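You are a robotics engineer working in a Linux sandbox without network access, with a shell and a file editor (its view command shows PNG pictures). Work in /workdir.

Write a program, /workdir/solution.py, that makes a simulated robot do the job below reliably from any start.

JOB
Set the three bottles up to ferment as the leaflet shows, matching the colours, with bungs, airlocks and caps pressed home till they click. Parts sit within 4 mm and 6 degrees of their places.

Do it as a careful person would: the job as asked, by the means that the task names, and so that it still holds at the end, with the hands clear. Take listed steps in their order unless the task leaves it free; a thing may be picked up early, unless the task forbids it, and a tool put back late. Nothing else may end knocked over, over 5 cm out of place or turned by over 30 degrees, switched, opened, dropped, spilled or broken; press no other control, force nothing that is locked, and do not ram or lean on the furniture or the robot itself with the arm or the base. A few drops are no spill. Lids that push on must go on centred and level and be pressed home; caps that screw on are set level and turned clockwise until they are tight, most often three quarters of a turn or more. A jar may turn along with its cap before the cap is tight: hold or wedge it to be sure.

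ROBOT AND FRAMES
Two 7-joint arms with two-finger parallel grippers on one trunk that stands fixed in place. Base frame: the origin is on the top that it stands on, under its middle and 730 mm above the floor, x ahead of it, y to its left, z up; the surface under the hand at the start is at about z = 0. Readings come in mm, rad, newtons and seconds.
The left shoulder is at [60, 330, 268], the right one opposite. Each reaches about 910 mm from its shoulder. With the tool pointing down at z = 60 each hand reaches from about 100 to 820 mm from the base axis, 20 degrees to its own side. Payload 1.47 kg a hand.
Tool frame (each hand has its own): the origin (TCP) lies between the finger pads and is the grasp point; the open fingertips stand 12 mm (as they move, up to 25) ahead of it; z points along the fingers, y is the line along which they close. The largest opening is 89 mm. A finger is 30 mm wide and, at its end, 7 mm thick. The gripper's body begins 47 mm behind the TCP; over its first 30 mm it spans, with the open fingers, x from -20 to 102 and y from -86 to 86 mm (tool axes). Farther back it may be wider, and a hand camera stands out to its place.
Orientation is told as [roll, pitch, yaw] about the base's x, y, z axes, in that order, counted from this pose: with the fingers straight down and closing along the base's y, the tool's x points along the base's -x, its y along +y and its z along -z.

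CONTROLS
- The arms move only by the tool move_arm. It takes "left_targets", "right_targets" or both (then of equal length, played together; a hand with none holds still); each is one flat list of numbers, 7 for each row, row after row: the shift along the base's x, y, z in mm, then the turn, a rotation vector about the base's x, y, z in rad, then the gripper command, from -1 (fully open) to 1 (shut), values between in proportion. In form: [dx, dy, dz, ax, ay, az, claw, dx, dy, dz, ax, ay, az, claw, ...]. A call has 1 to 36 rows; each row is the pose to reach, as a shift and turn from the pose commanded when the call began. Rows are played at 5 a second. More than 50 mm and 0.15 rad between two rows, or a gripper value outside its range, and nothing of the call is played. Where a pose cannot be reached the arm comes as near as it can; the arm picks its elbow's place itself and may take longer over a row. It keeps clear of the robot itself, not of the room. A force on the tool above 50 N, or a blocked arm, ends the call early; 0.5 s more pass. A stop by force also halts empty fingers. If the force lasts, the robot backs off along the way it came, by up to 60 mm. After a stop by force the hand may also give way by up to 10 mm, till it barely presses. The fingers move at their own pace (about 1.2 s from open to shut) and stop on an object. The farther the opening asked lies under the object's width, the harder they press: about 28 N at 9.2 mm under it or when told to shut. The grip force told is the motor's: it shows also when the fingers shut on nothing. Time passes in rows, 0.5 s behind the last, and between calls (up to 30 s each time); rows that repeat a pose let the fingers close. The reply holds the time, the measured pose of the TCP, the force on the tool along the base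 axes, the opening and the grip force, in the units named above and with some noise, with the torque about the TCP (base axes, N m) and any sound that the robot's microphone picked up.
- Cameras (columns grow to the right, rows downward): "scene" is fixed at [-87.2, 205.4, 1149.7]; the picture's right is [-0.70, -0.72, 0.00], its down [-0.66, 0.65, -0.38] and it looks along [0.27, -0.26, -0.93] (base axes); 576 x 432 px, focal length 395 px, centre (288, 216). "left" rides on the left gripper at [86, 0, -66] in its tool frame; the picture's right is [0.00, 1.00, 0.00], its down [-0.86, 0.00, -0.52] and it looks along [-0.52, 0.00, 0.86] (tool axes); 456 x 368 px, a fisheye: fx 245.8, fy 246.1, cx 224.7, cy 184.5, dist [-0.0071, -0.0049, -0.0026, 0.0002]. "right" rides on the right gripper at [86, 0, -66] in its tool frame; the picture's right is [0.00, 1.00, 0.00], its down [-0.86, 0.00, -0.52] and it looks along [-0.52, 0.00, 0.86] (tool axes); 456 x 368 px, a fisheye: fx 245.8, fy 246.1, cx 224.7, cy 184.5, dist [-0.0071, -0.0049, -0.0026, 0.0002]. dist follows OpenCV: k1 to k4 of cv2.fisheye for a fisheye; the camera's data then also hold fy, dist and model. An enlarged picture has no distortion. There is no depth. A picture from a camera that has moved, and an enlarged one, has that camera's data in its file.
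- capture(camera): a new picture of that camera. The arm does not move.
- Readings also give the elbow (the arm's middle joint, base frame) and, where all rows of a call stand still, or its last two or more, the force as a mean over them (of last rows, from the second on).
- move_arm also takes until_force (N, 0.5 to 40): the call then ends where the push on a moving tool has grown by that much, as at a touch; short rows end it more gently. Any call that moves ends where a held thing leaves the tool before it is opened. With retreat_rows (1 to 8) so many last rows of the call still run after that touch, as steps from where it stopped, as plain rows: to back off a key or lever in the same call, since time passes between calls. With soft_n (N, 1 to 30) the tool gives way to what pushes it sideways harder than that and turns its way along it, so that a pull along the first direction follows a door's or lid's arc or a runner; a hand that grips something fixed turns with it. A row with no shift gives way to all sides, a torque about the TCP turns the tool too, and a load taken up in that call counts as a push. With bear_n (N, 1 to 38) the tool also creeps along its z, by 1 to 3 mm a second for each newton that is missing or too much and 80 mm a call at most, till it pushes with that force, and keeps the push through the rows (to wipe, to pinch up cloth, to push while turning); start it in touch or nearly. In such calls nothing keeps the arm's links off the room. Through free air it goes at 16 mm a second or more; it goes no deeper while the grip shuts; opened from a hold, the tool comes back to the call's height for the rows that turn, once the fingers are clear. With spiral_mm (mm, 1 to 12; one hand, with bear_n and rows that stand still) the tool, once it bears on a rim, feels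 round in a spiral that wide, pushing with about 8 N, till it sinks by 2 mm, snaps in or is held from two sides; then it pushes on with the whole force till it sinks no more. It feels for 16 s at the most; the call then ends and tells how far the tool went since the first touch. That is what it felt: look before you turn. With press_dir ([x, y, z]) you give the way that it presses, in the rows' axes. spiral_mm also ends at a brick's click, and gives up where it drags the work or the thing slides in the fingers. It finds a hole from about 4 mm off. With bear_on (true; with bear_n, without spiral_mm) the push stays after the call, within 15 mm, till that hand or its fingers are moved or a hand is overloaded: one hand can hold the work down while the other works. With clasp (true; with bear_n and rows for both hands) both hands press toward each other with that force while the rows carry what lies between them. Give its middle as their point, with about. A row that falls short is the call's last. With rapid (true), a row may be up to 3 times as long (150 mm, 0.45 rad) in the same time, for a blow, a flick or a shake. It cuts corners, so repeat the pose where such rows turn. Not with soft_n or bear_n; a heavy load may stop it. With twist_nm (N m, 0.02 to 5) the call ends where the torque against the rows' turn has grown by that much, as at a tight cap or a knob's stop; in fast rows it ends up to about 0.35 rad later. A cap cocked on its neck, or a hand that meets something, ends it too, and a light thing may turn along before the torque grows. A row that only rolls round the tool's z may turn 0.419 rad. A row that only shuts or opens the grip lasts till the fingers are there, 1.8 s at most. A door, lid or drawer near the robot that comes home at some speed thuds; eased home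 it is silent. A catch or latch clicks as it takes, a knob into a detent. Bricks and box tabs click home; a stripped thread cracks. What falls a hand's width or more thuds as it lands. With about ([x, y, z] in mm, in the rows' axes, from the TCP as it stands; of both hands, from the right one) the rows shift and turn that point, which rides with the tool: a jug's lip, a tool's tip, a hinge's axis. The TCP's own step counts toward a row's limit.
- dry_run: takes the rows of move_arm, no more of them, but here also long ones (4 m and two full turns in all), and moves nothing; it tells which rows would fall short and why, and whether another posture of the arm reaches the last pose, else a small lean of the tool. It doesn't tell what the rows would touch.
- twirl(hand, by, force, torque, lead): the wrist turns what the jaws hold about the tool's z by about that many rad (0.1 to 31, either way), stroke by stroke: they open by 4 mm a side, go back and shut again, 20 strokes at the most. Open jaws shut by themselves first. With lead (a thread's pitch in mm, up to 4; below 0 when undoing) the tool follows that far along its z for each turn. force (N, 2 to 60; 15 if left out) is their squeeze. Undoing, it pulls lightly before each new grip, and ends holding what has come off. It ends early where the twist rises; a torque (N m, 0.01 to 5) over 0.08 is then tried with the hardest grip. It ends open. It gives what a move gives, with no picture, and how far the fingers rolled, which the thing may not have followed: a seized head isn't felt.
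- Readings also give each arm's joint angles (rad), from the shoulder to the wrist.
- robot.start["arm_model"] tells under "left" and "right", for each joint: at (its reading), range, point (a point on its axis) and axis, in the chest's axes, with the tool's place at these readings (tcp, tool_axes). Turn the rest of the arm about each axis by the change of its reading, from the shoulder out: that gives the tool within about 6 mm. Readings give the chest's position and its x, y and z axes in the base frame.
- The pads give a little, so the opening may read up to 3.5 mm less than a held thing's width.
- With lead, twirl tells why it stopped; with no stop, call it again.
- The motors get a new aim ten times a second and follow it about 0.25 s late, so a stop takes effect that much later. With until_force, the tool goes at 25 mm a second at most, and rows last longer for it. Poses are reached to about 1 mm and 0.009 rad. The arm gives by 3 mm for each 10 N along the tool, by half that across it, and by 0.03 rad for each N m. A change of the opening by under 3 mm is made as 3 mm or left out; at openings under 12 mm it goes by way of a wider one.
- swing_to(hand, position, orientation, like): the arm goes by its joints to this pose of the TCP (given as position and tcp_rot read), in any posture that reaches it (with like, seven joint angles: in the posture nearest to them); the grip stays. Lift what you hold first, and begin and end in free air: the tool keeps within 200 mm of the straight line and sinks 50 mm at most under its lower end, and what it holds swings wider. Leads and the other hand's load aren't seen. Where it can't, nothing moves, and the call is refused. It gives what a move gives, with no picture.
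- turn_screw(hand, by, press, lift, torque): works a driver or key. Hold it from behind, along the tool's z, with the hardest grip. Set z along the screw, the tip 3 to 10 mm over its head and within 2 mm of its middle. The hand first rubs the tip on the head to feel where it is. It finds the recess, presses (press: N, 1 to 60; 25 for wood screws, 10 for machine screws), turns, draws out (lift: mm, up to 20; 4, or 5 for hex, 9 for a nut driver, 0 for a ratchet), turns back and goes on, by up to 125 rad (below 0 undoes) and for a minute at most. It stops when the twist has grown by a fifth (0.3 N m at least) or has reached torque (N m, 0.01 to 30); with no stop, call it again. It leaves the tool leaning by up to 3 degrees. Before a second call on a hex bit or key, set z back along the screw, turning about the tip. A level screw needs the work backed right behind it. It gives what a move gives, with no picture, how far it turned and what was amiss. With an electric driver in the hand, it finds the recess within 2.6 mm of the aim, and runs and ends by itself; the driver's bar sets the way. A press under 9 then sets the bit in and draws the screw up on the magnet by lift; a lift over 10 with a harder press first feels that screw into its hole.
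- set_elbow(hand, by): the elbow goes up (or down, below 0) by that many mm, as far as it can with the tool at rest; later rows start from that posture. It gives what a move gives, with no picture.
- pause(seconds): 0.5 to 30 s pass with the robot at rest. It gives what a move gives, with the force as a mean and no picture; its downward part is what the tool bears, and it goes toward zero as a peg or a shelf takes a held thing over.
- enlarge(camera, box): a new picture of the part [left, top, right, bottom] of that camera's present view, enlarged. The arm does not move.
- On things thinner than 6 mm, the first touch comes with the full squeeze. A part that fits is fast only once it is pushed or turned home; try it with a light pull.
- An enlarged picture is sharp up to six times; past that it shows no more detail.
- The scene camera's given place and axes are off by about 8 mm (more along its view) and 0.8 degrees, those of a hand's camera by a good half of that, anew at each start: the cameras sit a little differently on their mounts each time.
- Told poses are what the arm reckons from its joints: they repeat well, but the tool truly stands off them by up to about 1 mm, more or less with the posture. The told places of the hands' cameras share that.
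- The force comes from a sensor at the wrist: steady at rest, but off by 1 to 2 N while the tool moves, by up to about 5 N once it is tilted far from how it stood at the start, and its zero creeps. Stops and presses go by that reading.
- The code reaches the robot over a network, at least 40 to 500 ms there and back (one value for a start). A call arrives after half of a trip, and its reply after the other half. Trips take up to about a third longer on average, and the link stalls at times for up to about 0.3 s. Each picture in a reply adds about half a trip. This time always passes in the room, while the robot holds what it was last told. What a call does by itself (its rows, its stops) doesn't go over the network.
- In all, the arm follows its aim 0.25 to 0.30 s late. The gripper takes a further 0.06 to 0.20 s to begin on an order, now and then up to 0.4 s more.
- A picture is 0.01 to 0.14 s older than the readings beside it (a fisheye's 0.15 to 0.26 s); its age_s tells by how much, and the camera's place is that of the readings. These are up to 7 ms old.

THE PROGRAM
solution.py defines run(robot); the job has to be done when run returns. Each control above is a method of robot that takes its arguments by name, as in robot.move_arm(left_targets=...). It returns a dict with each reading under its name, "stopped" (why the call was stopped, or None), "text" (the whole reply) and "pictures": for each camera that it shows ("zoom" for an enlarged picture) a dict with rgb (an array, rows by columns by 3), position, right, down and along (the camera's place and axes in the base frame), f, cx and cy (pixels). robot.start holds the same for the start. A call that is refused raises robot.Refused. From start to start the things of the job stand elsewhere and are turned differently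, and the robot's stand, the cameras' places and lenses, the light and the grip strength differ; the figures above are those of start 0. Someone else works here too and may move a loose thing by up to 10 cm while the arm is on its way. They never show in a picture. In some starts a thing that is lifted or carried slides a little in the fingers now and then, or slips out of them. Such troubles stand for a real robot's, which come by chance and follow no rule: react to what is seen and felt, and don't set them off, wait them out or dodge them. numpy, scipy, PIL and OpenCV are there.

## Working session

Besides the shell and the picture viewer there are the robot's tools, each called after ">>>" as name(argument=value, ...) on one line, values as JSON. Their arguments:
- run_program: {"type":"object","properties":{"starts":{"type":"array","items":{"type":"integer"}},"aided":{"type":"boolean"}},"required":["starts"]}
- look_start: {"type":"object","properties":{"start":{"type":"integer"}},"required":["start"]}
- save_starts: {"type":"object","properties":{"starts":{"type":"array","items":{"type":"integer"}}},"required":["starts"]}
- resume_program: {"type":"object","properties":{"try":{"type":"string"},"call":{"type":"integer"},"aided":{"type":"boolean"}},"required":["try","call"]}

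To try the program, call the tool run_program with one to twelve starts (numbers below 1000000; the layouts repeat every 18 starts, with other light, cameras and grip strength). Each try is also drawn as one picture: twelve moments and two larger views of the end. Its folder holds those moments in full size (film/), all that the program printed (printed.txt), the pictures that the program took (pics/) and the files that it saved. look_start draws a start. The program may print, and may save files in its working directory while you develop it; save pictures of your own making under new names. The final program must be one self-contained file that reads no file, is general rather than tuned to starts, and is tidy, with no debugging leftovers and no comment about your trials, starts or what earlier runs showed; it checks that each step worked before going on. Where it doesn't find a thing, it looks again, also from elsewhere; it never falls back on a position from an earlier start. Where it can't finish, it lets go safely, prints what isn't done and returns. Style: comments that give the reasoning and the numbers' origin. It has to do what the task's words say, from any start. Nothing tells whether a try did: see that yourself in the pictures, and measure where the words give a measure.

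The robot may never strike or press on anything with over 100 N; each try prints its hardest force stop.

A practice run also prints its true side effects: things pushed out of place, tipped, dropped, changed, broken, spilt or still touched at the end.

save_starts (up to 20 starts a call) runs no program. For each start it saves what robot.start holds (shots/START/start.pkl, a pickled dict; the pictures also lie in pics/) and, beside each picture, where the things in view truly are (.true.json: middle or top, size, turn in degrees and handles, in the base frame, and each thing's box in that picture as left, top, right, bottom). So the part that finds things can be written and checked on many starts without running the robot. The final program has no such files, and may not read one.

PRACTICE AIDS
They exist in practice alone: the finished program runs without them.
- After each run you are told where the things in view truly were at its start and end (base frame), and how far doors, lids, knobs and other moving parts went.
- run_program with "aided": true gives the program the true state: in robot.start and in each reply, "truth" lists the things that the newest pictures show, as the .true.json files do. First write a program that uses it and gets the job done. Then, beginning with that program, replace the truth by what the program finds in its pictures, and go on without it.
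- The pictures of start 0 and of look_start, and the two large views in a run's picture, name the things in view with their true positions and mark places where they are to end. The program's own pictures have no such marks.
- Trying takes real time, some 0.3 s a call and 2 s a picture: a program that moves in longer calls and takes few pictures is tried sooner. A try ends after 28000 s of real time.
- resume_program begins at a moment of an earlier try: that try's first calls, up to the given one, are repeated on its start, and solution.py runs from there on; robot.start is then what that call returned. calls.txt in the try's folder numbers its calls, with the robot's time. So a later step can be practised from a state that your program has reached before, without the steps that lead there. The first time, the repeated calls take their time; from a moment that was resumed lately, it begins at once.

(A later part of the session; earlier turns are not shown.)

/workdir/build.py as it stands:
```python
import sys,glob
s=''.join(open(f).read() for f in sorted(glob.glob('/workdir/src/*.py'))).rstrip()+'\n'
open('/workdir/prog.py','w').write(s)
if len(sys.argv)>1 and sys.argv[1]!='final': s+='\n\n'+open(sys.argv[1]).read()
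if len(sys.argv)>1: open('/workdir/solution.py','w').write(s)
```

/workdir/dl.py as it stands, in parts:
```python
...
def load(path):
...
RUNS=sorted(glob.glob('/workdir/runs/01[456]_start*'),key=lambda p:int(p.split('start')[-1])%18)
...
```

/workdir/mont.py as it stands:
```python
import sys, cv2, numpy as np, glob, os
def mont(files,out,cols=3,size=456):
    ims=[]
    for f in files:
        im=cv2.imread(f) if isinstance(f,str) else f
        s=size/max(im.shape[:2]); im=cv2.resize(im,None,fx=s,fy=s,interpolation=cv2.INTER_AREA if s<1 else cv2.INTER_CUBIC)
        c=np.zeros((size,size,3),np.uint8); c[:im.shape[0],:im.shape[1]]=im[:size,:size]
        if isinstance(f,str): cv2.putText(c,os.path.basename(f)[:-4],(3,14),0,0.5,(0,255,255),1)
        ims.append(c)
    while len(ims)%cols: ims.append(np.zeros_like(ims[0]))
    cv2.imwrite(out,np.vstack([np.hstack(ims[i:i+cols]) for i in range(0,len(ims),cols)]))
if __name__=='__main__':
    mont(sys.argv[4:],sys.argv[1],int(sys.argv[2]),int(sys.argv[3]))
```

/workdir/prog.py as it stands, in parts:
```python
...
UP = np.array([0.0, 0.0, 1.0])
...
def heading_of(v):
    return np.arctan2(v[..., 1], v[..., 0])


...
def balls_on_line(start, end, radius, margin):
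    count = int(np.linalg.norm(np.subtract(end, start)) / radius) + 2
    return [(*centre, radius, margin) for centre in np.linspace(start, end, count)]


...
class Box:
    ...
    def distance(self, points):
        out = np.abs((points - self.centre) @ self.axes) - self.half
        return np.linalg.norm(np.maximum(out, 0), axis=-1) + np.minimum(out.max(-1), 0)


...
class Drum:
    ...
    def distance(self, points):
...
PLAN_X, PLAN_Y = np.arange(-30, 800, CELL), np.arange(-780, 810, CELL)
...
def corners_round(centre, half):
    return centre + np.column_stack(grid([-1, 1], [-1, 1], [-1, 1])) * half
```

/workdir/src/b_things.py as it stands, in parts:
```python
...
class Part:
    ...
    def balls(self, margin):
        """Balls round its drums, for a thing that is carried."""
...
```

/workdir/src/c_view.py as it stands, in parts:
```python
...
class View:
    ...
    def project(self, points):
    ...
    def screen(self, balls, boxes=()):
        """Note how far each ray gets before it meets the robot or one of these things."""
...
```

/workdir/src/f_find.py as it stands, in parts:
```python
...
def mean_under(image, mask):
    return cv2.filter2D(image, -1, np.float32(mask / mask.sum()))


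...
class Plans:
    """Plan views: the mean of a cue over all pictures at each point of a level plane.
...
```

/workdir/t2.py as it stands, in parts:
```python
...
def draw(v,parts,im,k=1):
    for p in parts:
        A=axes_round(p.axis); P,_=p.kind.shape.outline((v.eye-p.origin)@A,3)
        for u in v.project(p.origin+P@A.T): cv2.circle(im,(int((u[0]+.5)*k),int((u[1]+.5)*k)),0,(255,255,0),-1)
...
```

```bash
cd /workdir && cat src/f_find.py src/h_job.py dl.py t2.py tail_col.py
```

```text
# ---------------------------------------------------------------------------- finding

CELL = 3.0  # of the plan views, which cover all of the top that a hand can reach
PLAN_X, PLAN_Y = np.arange(-30, 800, CELL), np.arange(-780, 810, CELL)


def plane(xs, ys, height):
    x, y = np.meshgrid(xs, ys, indexing="ij")
    return np.dstack([x, y, np.full(x.shape, float(height))])


def stencil(reach, height=0):
    """The points of a square patch of a plan view round (0, 0)."""
    offsets = np.arange(-int(reach / CELL), int(reach / CELL) + 1) * CELL
    return plane(offsets, offsets, height)


def mean_under(image, mask):
    return cv2.filter2D(image, -1, np.float32(mask / mask.sum()))


def best_cell(score, height=0.0):
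    i, j = np.unravel_index(score.argmax(), score.shape)
    return score[i, j], np.array([PLAN_X[i], PLAN_Y[j], height])


class Plans:
    """Plan views: the mean of a cue over all pictures at each point of a level plane.

    A point inside a thing has the thing's colour from every side; a point that only lies
    before or behind it in one picture has not. Pixels of known things have no say.
    """

    def __init__(self, views):
        self.views, self.sights, self.maps = views, {}, {}

    def __call__(self, cue, height):
        height = 4 * round(height / 4)
        if height not in self.sights:
            points, self.sights[height] = plane(PLAN_X, PLAN_Y, height), []
            for view in self.views:
                # Beyond 55 degrees from the vertical too much stands in the way.
                steep = np.linalg.norm((points - view.eye)[..., :2], axis=2) < 1.4 * view.eye[2]
                pixels = view.project(points[steep])
                shown = view.shows(points[steep], pixels, 1000)
                steep[steep] = shown
                self.sights[height].append((steep, np.float32(pixels[shown])))
        if (cue, height) not in self.maps:
            total, count = np.zeros((2, len(PLAN_X), len(PLAN_Y)), np.float32)
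            for view, (shown, pixels) in zip(self.views, self.sights[height]):
                total[shown] += sample(view.cue(cue), pixels)
                count += shown
            self.maps[cue, height] = total / (count + 0.3)
        return self.maps[cue, height]


def find_rings(plans):
    """The three rings, as the best row of their colours at the tray's pitch."""
    band = np.abs(np.linalg.norm(stencil(45), axis=2) - 35) < 5
    purple, yellow, green = (mean_under(plans(colour, TRAY_TOP + 20), band) for colour in COLOURS)
    rows = []
    for step in level(np.arange(0, 360, 2) * DEGREE) * RING_PITCH:
        cells = np.round(step[:2] / CELL).astype(int)
        row = np.roll(purple, cells, (0, 1)) * yellow * np.roll(green, -cells, (0, 1))
        rows.append((*best_cell(row, TRAY_TOP + 1), step))
    score, middle, step = max(rows, key=lambda row: row[0])
    if score < 0.1 ** 3:
        raise Mishap("the tray's rings are not to be seen")
    return [Part(kind, middle + step * k) for kind, k in zip(RINGS, (-1, 0, 1))]


def find_rectangle(image, half, headings, counted):
    """Middle and axes of the rectangle whose border stands out best in a plan view."""
    points, found = stencil(np.hypot(*half) + 15), []
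    for heading in headings * DEGREE:
        axes = turn(UP * heading)
        distance = Box(np.zeros(3), (*half, 100), axes).distance(points)
        border = (np.abs(distance) < 12) & counted(points @ axes)
        score = mean_under(image, border & (distance < 0)) - mean_under(image, border & (distance > 0))
        found.append((*best_cell(score), axes))
    return max(found, key=lambda f: f[0])


class Bench:
    """What stands fixed: the top with its walls, the tray, the rack and the leaflet."""

    def __init__(self, rings):
        self.rings = rings
        self.middle = rings[1].origin * [1, 1, 0]
        self.axes = turn(UP * (heading_of(rings[0].origin - rings[2].origin) - np.pi / 2))
        self.socket = self.on_tray(0, -173, TRAY_TOP)
        self.tray = Box(self.on_tray(0, -16, 9), (55, 180, 9), self.axes)
        # The tray is screwed to the top, whose far edge meets a wall; a second wall stands
        # 170 beyond its right edge.
        self.top = Box(self.middle + [-45, 0, 0], (445, 700, 500))
        self.walls = [Box(self.middle + [900, 0, 0], (500, 3000, 3000)),
                      Box(self.middle + [0, -1370, 0], (3000, 500, 3000))]
        self.rack, self.pegs, self.leaflet = None, [], []

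    def on_tray(self, *offset):
        return self.middle + self.axes @ offset

    def find_leaflet(self, plans):
        """A board 420 by 280 that leans back on a base 193 deep; its foot shows from the front."""
        image = plans("white", 0) * (plane(PLAN_X, PLAN_Y, 0)[..., 0] > self.middle[0])
        score, middle, axes = find_rectangle(image, (96, 210), np.arange(-30, 31, 1.5),
                                             lambda points: points[..., 0] < -60)
        if score < 0.25:
            raise Mishap("the leaflet is not to be seen")
        lean = turn([0, LEAFLET_LEAN, 0])
        self.leaflet = [Box(middle + axes @ ([-96, 0, 0] + lean @ [15, 0, 141]), (15, 211, 143), axes @ lean),
                        Box(middle + axes @ [25, 0, 30], (73, 211, 30), axes),
                        Box(middle + axes @ [25, 0, 130], (35, 211, 100), axes)]
        return score

    def find_rack(self, plans):
        """A board 220 by 70 by 12 with four pegs, 26 wide and 38 high, at a pitch of 55."""
        image = plans("wood", 12) * (self.tray.distance(plane(PLAN_X, PLAN_Y, 12)) > 3)
        score, middle, axes = find_rectangle(image, (35, 110), np.arange(-90, 90, 2),
                                             lambda points: True)
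        if score < 0.25:
            raise Mishap("the rack is not to be seen")
        self.rack = Box(middle + UP * 6, (36, 111, 6), axes)
        self.pegs = [middle + axes[:, 1] * y + UP * 12 for y in (-90, -30, 30, 90)]
        return score

    def floor(self, point):
        """The height of what a thing at this place would stand on."""
        for board in (self.tray, self.rack):
            if board.distance(np.append(point[:2], board.centre[2])) < 0:
                return 2 * board.centre[2]
        return 0.0

    def obstacles(self):
        return [slab(0), *self.walls, *self.leaflet, self.tray, self.rack,
                column(self.socket, 10, 0, SOCKET_TOP),
                *(column(ring.origin, 38, 0, TRAY_TOP + 26, 32) for ring in self.rings),
                *(column(peg, 14, 0, 38) for peg in self.pegs)]


def resting(kind, axis, floor):
    """A part with this axis whose middle is over (0, 0) and that rests on this height."""
    shape = kind.shape
    height = shape.length / 2 if abs(axis[2]) > 0.5 else shape.radius
    return Part(kind, UP * (floor + height) - axis * shape.length / 2, axis)


def likeness(plans, part):
    """For each cell, how well the plan views show such a part there, and bare ground round it."""
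    low, high = part.kind.showy
    showy = [replace(drum) for drum, (_, start, end) in zip(drums_of([part]), part.kind.drums)
             if start < high and end > low]
    heights = {round(part.at(low + share * (high - low))[2]) for share in (0.25, 0.5, 0.75)}
    scores = []
    for height in heights:
        points = stencil(part.kind.shape.radius + abs(part.axis[:2]).max() * 80 + 15, height)
        distance = np.min([drum.distance(points) for drum in showy], 0)
        image = plans(part.kind.cue, height)
        scores.append(mean_under(image, distance < -2.5)
                      - 0.7 * mean_under(image, (distance > 5) & (distance < 13)))
    return np.mean(scores, 0)


def freedom(part):
    """How far off a roughly known part may be: shifts, and turns round the base's axes."""
    if part.kind in (AIRLOCK, THERMOMETER):  # these may lean on something
        return (5, 5, 3), (0.1, 0.1, 0.2)
    return (5, 5, 0.3), (0, 0, 0.2)


def nearest_views(views, part, count):
    """The views that show most of the part largest."""
    points = part.balls(0)[:, :3]

    def worth(view):
        shown = view.shows(points, view.project(points)).mean()
        return shown ** 2 * view.focal[0] / np.linalg.norm(view.eye - part.middle)
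    return sorted(views, key=worth, reverse=True)[:count]


def find_parts(plans, bench, kind, count, known=()):
    """Up to count parts of a kind, the surest first, each with the support of its outline."""
    floors = {"bottle": (0,), "airlock": (0, 17), "thermometer": (0, 12)}.get(kind.family, (0, 18))
    ways = []  # groups of ways to rest, of which each group's best is tried at a place
    for floor in floors:
        ways.append([resting(kind, UP, floor)])
        if kind.family in ("bung", "airlock"):
            ways.append([resting(kind, -UP, floor)])
        if kind.family != "bottle":
            steps = 36 if kind in (AIRLOCK, THERMOMETER) else 8
            ways.append([resting(kind, level(h), floor) for h in np.arange(steps) * 2 * np.pi / steps])
    groups = []
    for group in ways:
        scores = np.array([likeness(plans, part) for part in group])
        groups.append((group, scores.max(0), scores.argmax(0)))
    points = plane(PLAN_X, PLAN_Y, 0)
    free = bench.top.distance(points) < -15
    found = []
    for attempt in range(count + 5):
        score, place = best_cell(np.max([scores for _, scores, _ in groups], 0) * free)
        sure = [support for _, support in found if support > 0.55]
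        if score < 0.15 or len(sure) >= count:
            break
        near = np.linalg.norm(points - place, axis=2) < 20
        trials = []
        for group, scores, which in groups:
            own_score, own_place = best_cell(scores * near * free)
            if own_score > 0.6 * score:
                part = group[which.flat[(scores * near * free).argmax()]].moved(own_place)
                trials += [part, flipped(part)] if len(group) > 1 else [part]
        fits = [fit(part, nearest_views(plans.views, part, 5), *freedom(part)) for part in trials]
        part, support = max(fits, key=lambda f: f[1] * plausibility(f[0], bench))
        if not any(overlap(part, other) for other in [*known, *(p for p, _ in found)]):
            found.append((part, support))
            flat = part.moved(-UP * part.middle[2])
            free &= np.min([drum.distance(points) for drum in drums_of([flat])], 0) > 6
        free &= np.linalg.norm(points - place, axis=2) > 12
    return sorted(found, key=lambda f: -f[1])[:count]


def flipped(part):
    """The part the other way round, with its thickest stretch where it was."""
    _, low, high = max(part.kind.drums, key=lambda drum: drum[0] * (drum[2] - drum[1]))
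    return Part(part.kind, part.at(low + high), -part.axis)


def lowest(part):
    return min(drum.centre[2] - drum.half * abs(drum.axis[2])
               - drum.radius * np.sqrt(max(0, 1 - drum.axis[2] ** 2)) for drum in drums_of([part]))


def plausibility(part, bench):
    """Less than 1 for a part that would stand in the air or in a board, or on its head."""
    gap = lowest(part) - bench.floor(part.middle)
    aloft = gap < -5 or gap > (20 if part.kind in (AIRLOCK, THERMOMETER) else 4)
    return (0.7 if aloft else 1) * (0.95 if part.axis[2] < -0.5 else 1)


def overlap(a, b):
    """Whether two parts lie in each other by more than the error of a first sight."""
    return clearance(a.balls(-9)[None], drums_of([b]))[0] < 0


# ---------------------------------------------------------------------------- the job

# Poses round an arm's own foot as radius, bearing, height, heading and tilt (degrees), for
# the left arm; the right arm's are mirrored. The camera looks straight down at tilt 31 and
# back toward the foot at tilt 0. At 370 the hand clears everything on the top.
SURVEY = [(400, -60, 360, 0, 25), (340, -25, 370, 0, 31), (340, 5, 370, 0, 31),
          (330, 10, 370, 0, 0), (330, -20, 370, 0, 0), (350, -55, 370, 0, 0)]
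OUTER_SURVEY = [(340, 40, 370, 0, 31), (330, 55, 370, 0, 0)]  # no wall stands on the left
PARKED = {"left": (280, 60, 450, 0, 0), "right": (250, 5, 480, 0, 0)}


class Job:
    def __init__(self, robot):
        self.link = Link(robot)
        self.arms = self.left, self.right = Arm(self.link, "left"), Arm(self.link, "right")
        self.fixed = [slab(290), Box(np.array([0, -1060, 0]), (2000, 500, 2000))]
        self.rings = []

    def other(self, arm):
        return self.right if arm is self.left else self.left

    def obstacles(self, arm):
        return self.fixed + robot_obstacles(arm, self.other(arm))

    def polar_posture(self, arm, pose):
        mirror = 1 if arm is self.left else -1
        q, valid = solve_polar(arm.chain, np.multiply(pose, [1, mirror * DEGREE, 1, DEGREE, DEGREE]))
        return q[0]

    def travel(self, arm, goal):
        stops = route(arm, goal, self.obstacles(arm))
        if stops is None:
            raise Mishap(f"no clear way for the {arm.name} arm")
        for q in stops:
            if arm.swing(q):
                raise Mishap(f"the {arm.name} arm was stopped on its way")

    def park(self, arm):
        self.travel(arm, self.polar_posture(arm, PARKED[arm.name]))

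    def capture(self, arm):
        """A whole picture, once the arm has been still for longer than a picture's age."""
        arm.move(arm.position)
        picture = self.link.call("capture", camera=arm.name)["pictures"][arm.name]
        return View(picture, arm, np.vstack([self.left.balls(), self.right.balls()]))

    def enlarge(self, view, points):
        """An enlarged picture round these points; the camera must not have moved since."""
        pixels = view.project(points)
        low = np.clip(np.floor(pixels.min(0)), 0, view.size - 20)
        high = np.clip(np.ceil(pixels.max(0)), low + 20, view.size)
        reply = self.link.call("enlarge", camera=view.arm.name, box=[int(v) for v in (*low, *high)])
        return View(reply["pictures"]["zoom"], view.arm, view.robot_balls)

    def sweep(self, arm):
        views = []
        for pose in SURVEY + (OUTER_SURVEY if arm is self.left else []):
            self.travel(arm, self.polar_posture(arm, pose))
            views.append(self.capture(arm))
        if arm.grey is None:
            arm.grey = top_grey(views)
        return views

    def calibrate(self, arm):
        """Turn the hand over the nearest ring at two heights: only a true mount fits all views."""
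        ring = min(self.rings, key=lambda r: np.linalg.norm(r.origin - arm.chain.foot))
        offset = ring.origin - arm.chain.foot
        radius = np.clip(np.hypot(*offset[:2]), 260, 560)
        whole, close = [], []
        for height, headings in ((330, (-120, 0, 120)), (200, (150, 50, -50, -150))):
            for heading in headings:
                q, _ = solve_polar(arm.chain, [radius, heading_of(offset), height, heading * DEGREE, 0])
                self.travel(arm, q[0])
                whole.append(self.capture(arm))
                close.append(self.enlarge(whole[-1], corners_round(ring.middle, (55, 55, 20))))
        arm.mount, (ring,), miss = calibrate(close, [ring])
        print(arm.name, ring.origin.round(1), round(miss, 2))
        return whole, close

    def look_round(self):
        for arm in self.arms:
            arm.move(arm.position + UP * max(0, 380 - arm.position[2]))
        self.park(self.right)
        self.data = {}
        for arm in self.arms:
            views = self.sweep(arm)
            if not self.rings:
                self.rings = find_rings(views)
            middle = self.rings[1].origin
            self.fixed = [slab(160), self.fixed[1], Box(middle + [430, 0, 0], (300, 2000, 270))]
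            self.data[arm.name] = (views, *self.calibrate(arm))
            self.park(arm)


def corners_round(centre, half):
    return centre + np.column_stack(grid([-1, 1], [-1, 1], [-1, 1])) * half


import pickle,glob,sys,time
from prog import *
from mont import mont
np.set_printoptions(suppress=True,precision=2,linewidth=200)
def load(path):
    D=pickle.load(open(path+'/data.pkl','rb'))
    class R:
        start=D['start']; Refused=Exception
    j=Job(R); j.truth=D['truth']; j.views=[]; j.close={}
    for a in j.arms:
        a.mount=D['mount'][a.name]; a.grey=D['grey'][a.name]
        s,w,c=[[View(p,a,b) for p,b in vs] for vs in D['views'][a.name]]
        j.views+=s+w; j.close[a.name]=c; a.survey=s; a.cal=w
    return j
def circles(v,balls,im,col=(0,255,255),k=1):
    for b in balls:
        d=np.linalg.norm(b[:3]-v.eye)
        if d<b[3]+5: continue
        u=v.project(b[:3]); cv2.circle(im,(int(u[0]*k),int(u[1]*k)),int(k*v.focal[0]*np.arcsin(b[3]/d)),col,1)
RUNS=sorted(glob.glob('/workdir/runs/01[456]_start*'),key=lambda p:int(p.split('start')[-1])%18)
def ortho(views,z,x0,x1,y0,y1,res,step=50,gain=110):
    X,Y=np.meshgrid(np.arange(x1,x0,-res),np.arange(y1,y0,-res),indexing='ij'); P=np.dstack([X,Y,0*X+z]); st=[]
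    for v in views:
        u=v.project(P); c=sample(v.image,u); c[~(v.holds(u,3)&(u[...,1]<330 if v.bend else True))]=np.nan; c[c.max(-1)<0.3]=np.nan; st.append(c)
    return np.uint8(np.clip(np.nan_to_num(np.nanmedian(st,0))*gain,0,255))[...,::-1].copy()
import warnings; warnings.simplefilter('ignore')
from dl import *
NAME={'airlock':'airlock','float':'airlock float','cap':'dust cap','plum bottle':'plum wine bottle','gooseberry bottle':'gooseberry wine bottle'}
def draw(v,parts,im,k=1):
    for p in parts:
        A=axes_round(p.axis); P,_=p.kind.shape.outline((v.eye-p.origin)@A,3)
        for u in v.project(p.origin+P@A.T): cv2.circle(im,(int((u[0]+.5)*k),int((u[1]+.5)*k)),0,(255,255,0),-1)
def detect(j):
    feet=[np.array(balls_on_line(a.chain.foot+UP*25,a.chain.foot+UP*280,50,6)+balls_on_line(a.chain.foot,a.chain.foot,64,4)) for a in j.arms]
    for v in j.views: v.screen(feet)
    P=Plans(j.views); rings=[fit(r,nearest_views(j.views,r,8),(5,5,0))[0] for r in find_rings(P)]
    B=Bench(rings); sc=B.find_leaflet(P),B.find_rack(P)
    for v in j.views: v.screen(feet,B.leaflet)
    P=Plans(j.views); found=[]
    for k in BOTTLES: found+=find_parts(P,B,k,1,[p for p,_ in found])
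    for v in j.views: v.screen(feet+[p.balls(3) for p,_ in found],B.leaflet)
    P=Plans(j.views)
    for k,n in [(b,1) for b in BUNGS]+[(FLOAT,3),(CAP,3),(THERMOMETER,1),(AIRLOCK,3)]: found+=find_parts(P,B,k,n,[p for p,_ in found])
    return B,sc,found,P
if __name__=='__main__':
  for i in map(int,sys.argv[1:]):
    t=time.time(); j=load(RUNS[i]); B,sc,found,P=detect(j); out=[]
    for p,s in found:
        T=[x for x in j.truth if x['name']==NAME.get(p.kind.name,p.kind.name)]; x=min(T,key=lambda x:np.linalg.norm(p.middle-x['centre'])); e=p.middle-x['centre']
        tl=np.degrees(angle_between(p.axis,UP))
        out.append(f"{p.kind.name[:3]}{s:.2f}"+(f"[ERR {e.round()} at {p.middle.round()} tilt {tl:.0f}/{x['tilt']}]" if np.linalg.norm(e)>3 or abs(tl-x['tilt'])>6 else ''))
    print(i,len(found),np.round(sc,2),'%.0fs'%(time.time()-t),*out,flush=True)
    pickle.dump((B,found),open(f'v/found{i}.pkl','wb'))
import pickle,time
def run(robot):
    log=[]; pics=[]; truth={}
    call=Link.call
    def c(self,control,**a):
        t=time.time(); r=call(self,control,**a)
        for th in r.get('truth',[]): truth[(th['name'],tuple(np.round(np.array(th['centre'])/8)))]=th
        if control=='swing_to':
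            h=a['hand']; log.append(f"swing {h} t={r['t']} real={time.time()-t:.1f} dp={np.round(np.array(r[h+'_position'])-a['position'],1)} dq={np.round(np.array(r[h+'_joint angles'])-a['like'],2)} {r['stopped']}")
        return r
    Link.call=c
    vi=View.__init__
    def v(self,picture,arm,b=None): vi(self,picture,arm,b); self.picture=picture
    View.__init__=v
    j=Job(robot)
    try: j.look_round()
    finally:
        open('log.txt','w').write('\n'.join(log))
        D={h:[[(x.picture,x.robot_balls) for x in vs] for vs in d] for h,d in j.data.items()}
        pickle.dump(dict(views=D,start={k:v for k,v in robot.start.items() if k!='pictures'},truth=list(truth.values()),mount={a.name:a.mount for a in j.arms},grey={a.name:a.grey for a in j.arms}),open('data.pkl','wb'))
```

View /workdir/start0/pics/000_scene.png

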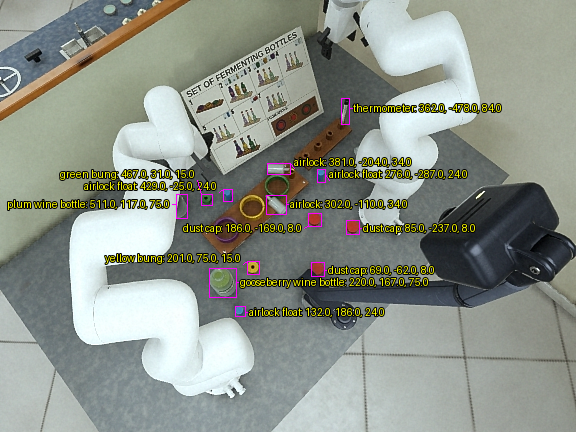

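```bash
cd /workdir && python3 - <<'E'
import re
s=open('src/f_find.py').read()
s=s.replace("scores.append(mean_under(image, distance < -2.5)","scores.append(mean_under(image, distance < min(-1, distance.min() + 0.1) + 1e-3 if distance.min() > -2.5 else distance < -2.5)")
s=s.replace("scores.append(mean_under(image, distance < min(-1, distance.min() + 0.1) + 1e-3 if distance.min() > -2.5 else distance < -2.5)","scores.append(mean_under(image, distance < max(-2.5, distance.min() + 1))")
open('src/f_find.py','w').write(s)
E
python3 build.py && python3 t2.py 0 1 2 2>&1 | tail -20
```

```text
0 16 [0.64 0.76] 19s plu0.90 cid0.60 goo0.81 pur0.85 yel0.88 gre0.88 flo0.91 flo0.83 flo0.78 cap0.75 cap0.74 cap0.66 the0.77[ERR [-2. -0. -4.] at [ 360. -478.   80.] tilt 1/0] air0.93 air0.84 air0.77
1 16 [0.71 0.78] 20s plu0.40[ERR [ 1. 16. -0.] at [360. 371.  75.] tilt 0/0] cid0.84 goo0.39[ERR [-0. 10.  0.] at [341. 536.  75.] tilt 0/0] pur0.91 yel0.84 gre0.92 flo0.93 flo0.87 flo0.65 cap0.88 cap0.83 cap0.73 the0.78[ERR [174. 309. -76.] at [555. -32.   8.] tilt 92/0] air0.95 air0.75 air0.36[ERR [-442. -223.   -0.] at [  -6. -601.   16.] tilt 89/90]
2 16 [0.58 0.79] 20s plu0.71 cid0.60 goo0.81 pur0.96 yel0.86 gre0.83 flo0.88 flo0.82 flo0.82 cap0.90 cap0.87 cap0.81 the0.82 air0.88 air0.76 air0.71
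```

```bash
cd /workdir && (python3 t2.py 3 4 5 6 7 8 9 10 > v/o1.txt 2>&1 & python3 t2.py 11 12 13 14 15 16 17 > v/o2.txt 2>&1; wait); cat v/o1.txt v/o2.txt; cat mont.py
```

```text
3 16 [0.74 0.77] 22s plu0.41[ERR [ 8. 18.  0.] at [505. 484.  75.] tilt 0/0] cid0.73 goo0.56[ERR [-5.  6. -0.] at [163. 471.  75.] tilt 0/0] pur0.90 yel0.91 gre0.84 flo0.92 flo0.91 flo0.83 cap0.91 cap0.88 cap0.87 the0.78[ERR [253. 387. -79.] at [636. 119.   5.] tilt 90/0] air0.79 air0.72 air0.68
4 16 [0.31 0.71] 22s plu0.37[ERR [-4. 16.  0.] at [186. 419.  75.] tilt 0/0] cid0.70 goo0.91 pur0.76 yel0.85 gre0.90 flo0.92 flo0.74 flo0.70 cap0.89 cap0.82 cap0.77 the0.77 air0.59[ERR [ 0.  3. -3.] at [394. -24.  13.] tilt 93/91] air0.58[ERR [3. 1. 1.] at [ 430. -396.   17.] tilt 89/91] air0.45[ERR [  93. -123.   -0.] at [ 487. -150.   16.] tilt 91/91]
5 16 [0.7  0.79] 24s plu0.36[ERR [ 8. 14. -0.] at [539. 407.  75.] tilt 0/0] cid0.67[ERR [-3.  4. -0.] at [284. 204.  75.] tilt 0/0] goo0.38[ERR [-3.  9. -0.] at [298. 338.  75.] tilt 0/0] pur0.88 yel0.80 gre0.95 flo0.90 flo0.86 flo0.86 cap0.90 cap0.86 cap0.82 the0.58[ERR [251. 336.  -2.] at [631. -89.  82.] tilt 10/0] air0.84 air0.71 air0.56[ERR [-3. -2. -1.] at [ 244. -307.   15.] tilt 96/91]
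6 16 [0.72 0.78] 26s plu0.57[ERR [ 3. 18. -1.] at [429. 464.  74.] tilt 0/0] cid0.95 goo0.72 pur0.86 yel0.93 gre0.85 flo0.90 flo0.88 flo0.87 cap0.92 cap0.89 cap0.85 the0.70 air0.76 air0.74 air0.45[ERR [-184. -187.    3.] at [ -29. -333.   19.] tilt 91/91]
7 16 [0.75 0.76] 27s plu0.87 cid0.54[ERR [-2.  2. -0.] at [164. 129.  75.] tilt 0/0] goo0.87 pur0.93 yel0.81 gre0.80 flo0.90 flo0.86 flo0.74 cap0.90 cap0.89 cap0.16[ERR [-22.  23.  29.] at [ 454. -276.   37.] tilt 90/0] the0.71 air0.87 air0.83 air0.73
8 16 [0.52 0.78] 21s plu0.50[ERR [-6.  6. -0.] at [169. 203.  75.] tilt 0/0] cid0.56 goo0.69 pur0.85 yel0.83 gre0.87 flo0.79 flo0.76 flo0.75 cap0.80[ERR [ 2. -3. -1.] at [ 184. -445.    7.] tilt 0/0] cap0.73 cap0.70[ERR [ 3. -0. -1.] at [ 398. -549.    7.] tilt 0/0] the0.71[ERR [ 2.  2. -1.] at [ 428. -478.   83.] tilt 1/0] air0.82 air0.66 air0.62[ERR [-1. -2. -2.] at [ 248. -302.   14.] tilt 89/91]
9 15 [0.67 0.74] 20s cid0.77 goo0.48[ERR [-5. 11.  0.] at [166. 525.  75.] tilt 0/0] pur0.90 yel0.84 gre0.90 flo0.93 flo0.89 flo0.84 cap0.92 cap0.90 cap0.76 the0.76[ERR [190.  80. -77.] at [ 470. -195.    7.] tilt 90/0] air0.94 air0.85 air0.79
10 16 [0.76 0.79] 20s plu0.94 cid0.69 goo0.84 pur0.89 yel0.95 gre0.92 flo0.93 flo0.90 flo0.89 cap0.94 cap0.89 cap0.88 the0.82[ERR [202. 184. -77.] at [521. -38.   7.] tilt 90/0] air0.78 air0.73 air0.61
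11 16 [0.69 0.78] 23s plu0.51[ERR [ 2.  6. -0.] at [405. 344.  75.] tilt 0/0] cid0.41 goo0.41 pur0.87 yel0.75 gre0.92 flo0.91 flo0.90 flo0.70 cap0.93 cap0.79 cap0.77 the0.71[ERR [-0.  1. -4.] at [ 500. -318.   80.] tilt 0/0] air0.70 air0.64 air0.42[ERR [-345. -195.    1.] at [ -12. -606.   17.] tilt 85/91]
12 16 [0.74 0.78] 21s plu0.81 cid0.83 goo0.72 pur0.88 yel0.75 gre0.80 flo0.87 flo0.86 flo0.74 cap0.77 cap0.74 cap0.72 the0.68[ERR [ 0.  1. -4.] at [ 334. -215.   80.] tilt 0/0] air0.94 air0.90 air0.73[ERR [ 0. -3. -3.] at [471. -92.  13.] tilt 91/90]
13 16 [0.72 0.8 ] 24s plu0.37[ERR [ 7.  8. -0.] at [491. 186.  75.] tilt 0/0] cid0.71 goo0.81 pur0.79 yel0.89 gre0.95 flo0.94 flo0.90 flo0.89 cap0.89 cap0.83 cap0.81 the0.69[ERR [-1.  3. -3.] at [ 448. -428.   81.] tilt 3/0] air0.91 air0.57[ERR [1. 2. 6.] at [ 284. -314.   22.] tilt 84/91] air0.52
14 16 [0.71 0.78] 26s plu0.43[ERR [-1. 15.  0.] at [410. 482.  75.] tilt 0/0] cid0.60[ERR [-2.  6. -1.] at [189. 324.  74.] tilt 0/0] goo0.85 pur0.91 yel0.80 gre0.87 flo0.90 flo0.88 flo0.86 cap0.93 cap0.90 cap0.89 the0.67[ERR [288. 398. -79.] at [646. -26.   5.] tilt 90/0] air0.74 air0.72 air0.56
import sys, cv2, numpy as np, glob, os
def mont(files,out,cols=3,size=456):
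    ims=[]
    for f in files:
        im=cv2.imread(f) if isinstance(f,str) else f
        s=size/max(im.shape[:2]); im=cv2.resize(im,None,fx=s,fy=s,interpolation=cv2.INTER_AREA if s<1 else cv2.INTER_CUBIC)
        c=np.zeros((size,size,3),np.uint8); c[:im.shape[0],:im.shape[1]]=im[:size,:size]
        if isinstance(f,str): cv2.putText(c,os.path.basename(f)[:-4],(3,14),0,0.5,(0,255,255),1)
        ims.append(c)
    while len(ims)%cols: ims.append(np.zeros_like(ims[0]))
    cv2.imwrite(out,np.vstack([np.hstack(ims[i:i+cols]) for i in range(0,len(ims),cols)]))
if __name__=='__main__':
    mont(sys.argv[4:],sys.argv[1],int(sys.argv[2]),int(sys.argv[3]))bash:  2857 Killed                     python3 t2.py 11 12 13 14 15 16 17 > v/o2.txt 2>&1
```

```bash
cd /workdir && free -m; cat /sys/fs/cgroup/memory.max 2>/dev/null; df -h /workdir | tail -1; du -sh runs; cat > t3.py <<'E'
from t2 import *
i=int(sys.argv[1]); j=load(RUNS[i]); B,found=pickle.load(open(f'v/found{i}.pkl','rb'))
ims=[]
for k in map(int,sys.argv[2:]):
    v=j.views[k]; im=cv2.resize(v.rgb[...,::-1],None,fx=1.4,fy=1.4); draw(v,[p for p,_ in found],im,1.4); cv2.putText(im,str(k),(5,20),0,.6,(0,255,255),1); ims.append(im)
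while len(ims)%3: ims.append(0*im)
cv2.imwrite('v/a.png',np.vstack([np.hstack(ims[a:a+3]) for a in range(0,len(ims),3)]))
E
python3 t3.py 1 2 3 6 7 9 15
```

```text
               total        used        free      shared  buff/cache   available
Mem:            3984         313        3631          13         258        3671
Swap:              0           0           0
/dev/vda        252G  2.4G   79G   3% /
982M	runs
```

View /workdir/v/a.png

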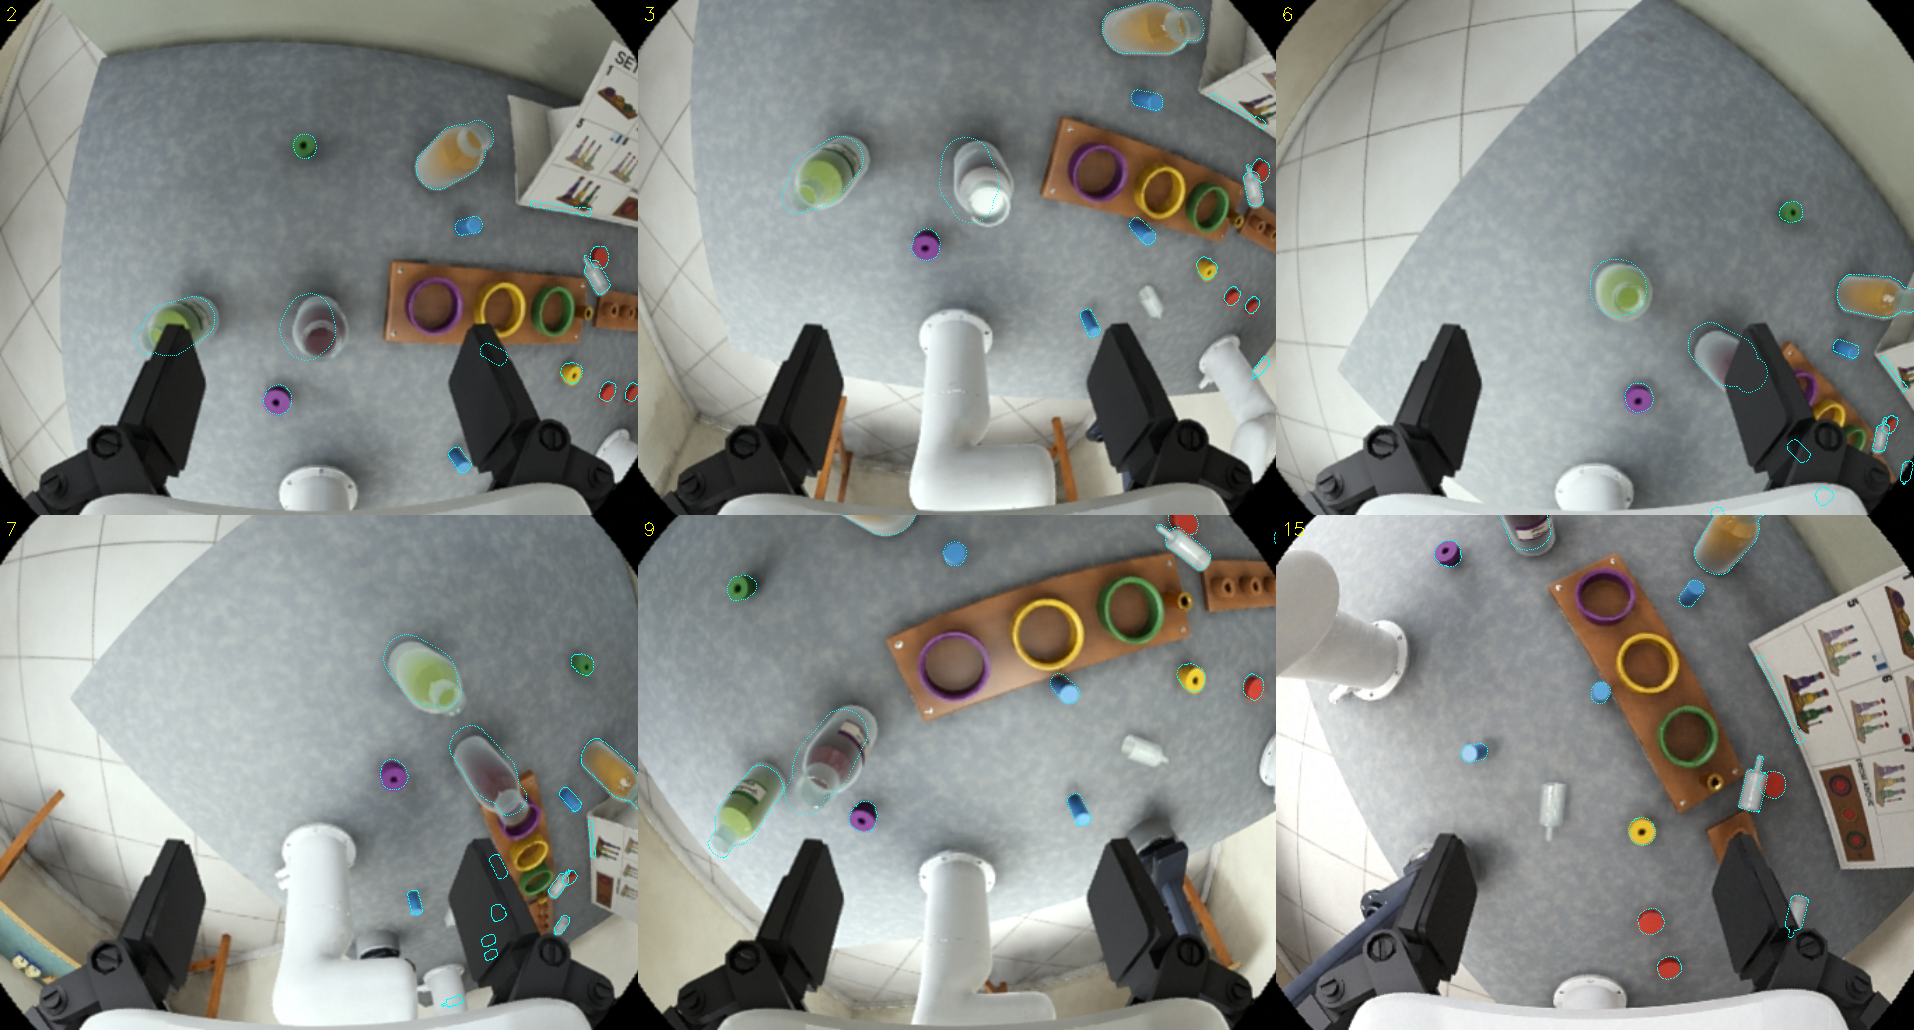

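```bash
cd /workdir && cat > t4.py <<'E'
from t2 import *
ims=[]
cue,h=sys.argv[1],float(sys.argv[2])
for i in map(int,sys.argv[3:]):
    j=load(RUNS[i]); B,found=pickle.load(open(f'v/found{i}.pkl','rb'))
    feet=[np.array(balls_on_line(a.chain.foot+UP*25,a.chain.foot+UP*280,50,6)+balls_on_line(a.chain.foot,a.chain.foot,64,4)) for a in j.arms]
    for v in j.views: v.screen(feet+([p.balls(3) for p,_ in found if p.kind.family=='bottle'] if cue=='white' else []),B.leaflet)
    P=Plans(j.views); m=P(cue,h); im=cv2.cvtColor(np.uint8(255*m.clip(0,1)),cv2.COLOR_GRAY2BGR); im=cv2.resize(im,None,fx=1.7,fy=1.7)
    for t in j.truth:
        if t['name'] in (('airlock','thermometer') if cue=='white' else ('plum wine bottle','cider bottle','gooseberry wine bottle')): cv2.circle(im,(int((t['centre'][1]-PLAN_Y[0])/3*1.7),int((t['centre'][0]-PLAN_X[0])/3*1.7)),28,(0,255,0),1)
    im=im[::-1,::-1].copy(); cv2.putText(im,str(i),(5,20),0,.6,(0,255,255),1); ims.append(im); del j,P
while len(ims)%2: ims.append(0*im)
cv2.imwrite('v/a.png',np.vstack([np.hstack(ims[a:a+2]) for a in range(0,len(ims),2)]))
E
python3 t4.py white 16 1 4 6 11
```

```text
(no output)
```

View /workdir/v/a.png

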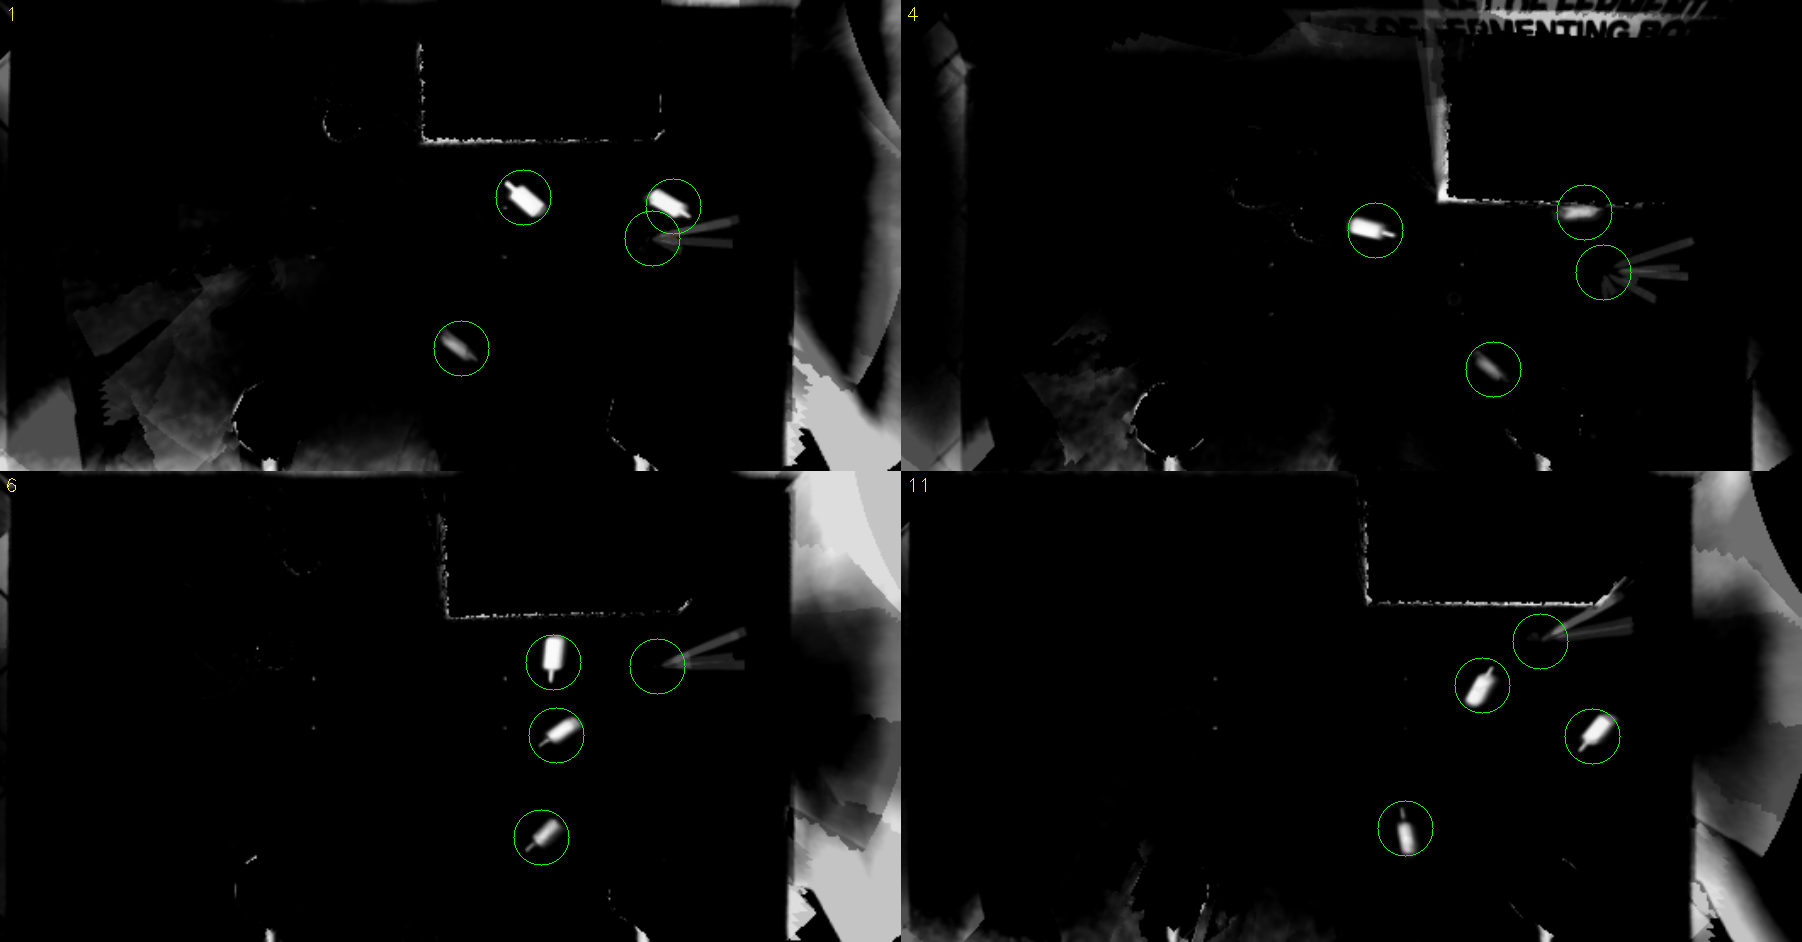

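```bash
cd /workdir && cat > t5.py <<'E'
from t2 import *
for i in range(15):
    D=pickle.load(open(RUNS[i]+'/data.pkl','rb')); B,found=pickle.load(open(f'v/found{i}.pkl','rb'))
    t=[t for t in D['truth'] if 'leaf' in t['name']]
    if i==0: print(t[0]); print({t['name'] for t in D['truth']})
    b=B.leaflet[1]; m=b.centre-b.axes@[25,0,30]
    print(i,t[0]['centre'],t[0].get('turn',t[0].get('yaw')),(m-t[0]['centre'])[:2],np.degrees(heading_of(b.axes[:,0])).round(1),'rack',B.rack.centre[:2],np.degrees(heading_of(B.rack.axes[:,0])).round(), 'th',[((np.array(x['centre'])-B.rack.centre)@B.rack.axes)[:2] for x in D['truth'] if x['name']=='thermometer'])
E
python3 t5.py
```

```text
Traceback (most recent call last):
  File "/workdir/t5.py", line 5, in <module>
    if i==0: print(t[0]); print({t['name'] for t in D['truth']})
                   ~^^^
IndexError: list index out of range
```

```bash
cd /workdir && python3 - <<'E'
import pickle,glob,json
D=pickle.load(open('runs/015_start108/data.pkl','rb'))
print({t['name'] for t in D['truth']}); print(D['truth'][0])
E
ls shots shots/0 shots/0/* | head -40; grep -l leaf -r shots --include=*.json | head -30; ls runs/015_start108
```

```text
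{'dust cap', 'airlock', 'airlock float', 'purple bung', 'cider bottle', 'yellow bung', 'green bung', 'gooseberry wine bottle', 'plum wine bottle', 'thermometer'}
{'name': 'plum wine bottle', 'centre': [511.0, 117.0, 75.0], 'size': [62.0, 62.0, 150.0], 'yaw': 16.0, 'tilt': 0, 'foot_top_z': [0.0, 150.0]}
shots/0/start.pkl

shots:
0
1
10
11
12
13
14
15
16
17
2
3
4
5
6
7
8
9

shots/0:
pics
start.pkl

shots/0/pics:
000_left.json
000_left.png
000_left.true.json
000_right.json
000_right.png
000_right.true.json
000_scene.json
000_scene.png
000_scene.true.json
calls.txt
data.pkl
film
film.png
log.txt
pics
printed.txt
solution.py
```

```bash
cd /workdir && cat > t5.py <<'E'
from t2 import *
def wire(v,box,im,k,col=(0,0,255)):
    C=corners_round(np.zeros(3),np.array(box.half))@box.axes.T+box.centre
    for a in range(8):
        for b in range(a):
            if bin(a^b).count('1')==1:
                for u in v.project(np.linspace(C[a],C[b],80)): cv2.circle(im,(int((u[0]+.5)*k),int((u[1]+.5)*k)),0,col,-1)
if __name__=='__main__':
  ims=[]
  for a in sys.argv[1:]:
    i,*ks=map(int,a.split(','))
    j=load(RUNS[i]); B,found=pickle.load(open(f'v/found{i}.pkl','rb'))
    for k in ks:
        v=j.views[k]; im=cv2.resize(v.rgb[...,::-1],None,fx=1.4,fy=1.4); 
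        for b in B.leaflet[:1]+[B.rack,B.tray]: wire(v,b,im,1.4)
        cv2.putText(im,f'{i},{k}',(5,20),0,.6,(0,255,255),1); ims.append(im)
  while len(ims)%3: ims.append(0*im)
  cv2.imwrite('v/a.png',np.vstack([np.hstack(ims[a:a+3]) for a in range(0,len(ims),3)]))
E
python3 t5.py 4,0,1,15,16,17 1,1
```

```text
(no output)
```

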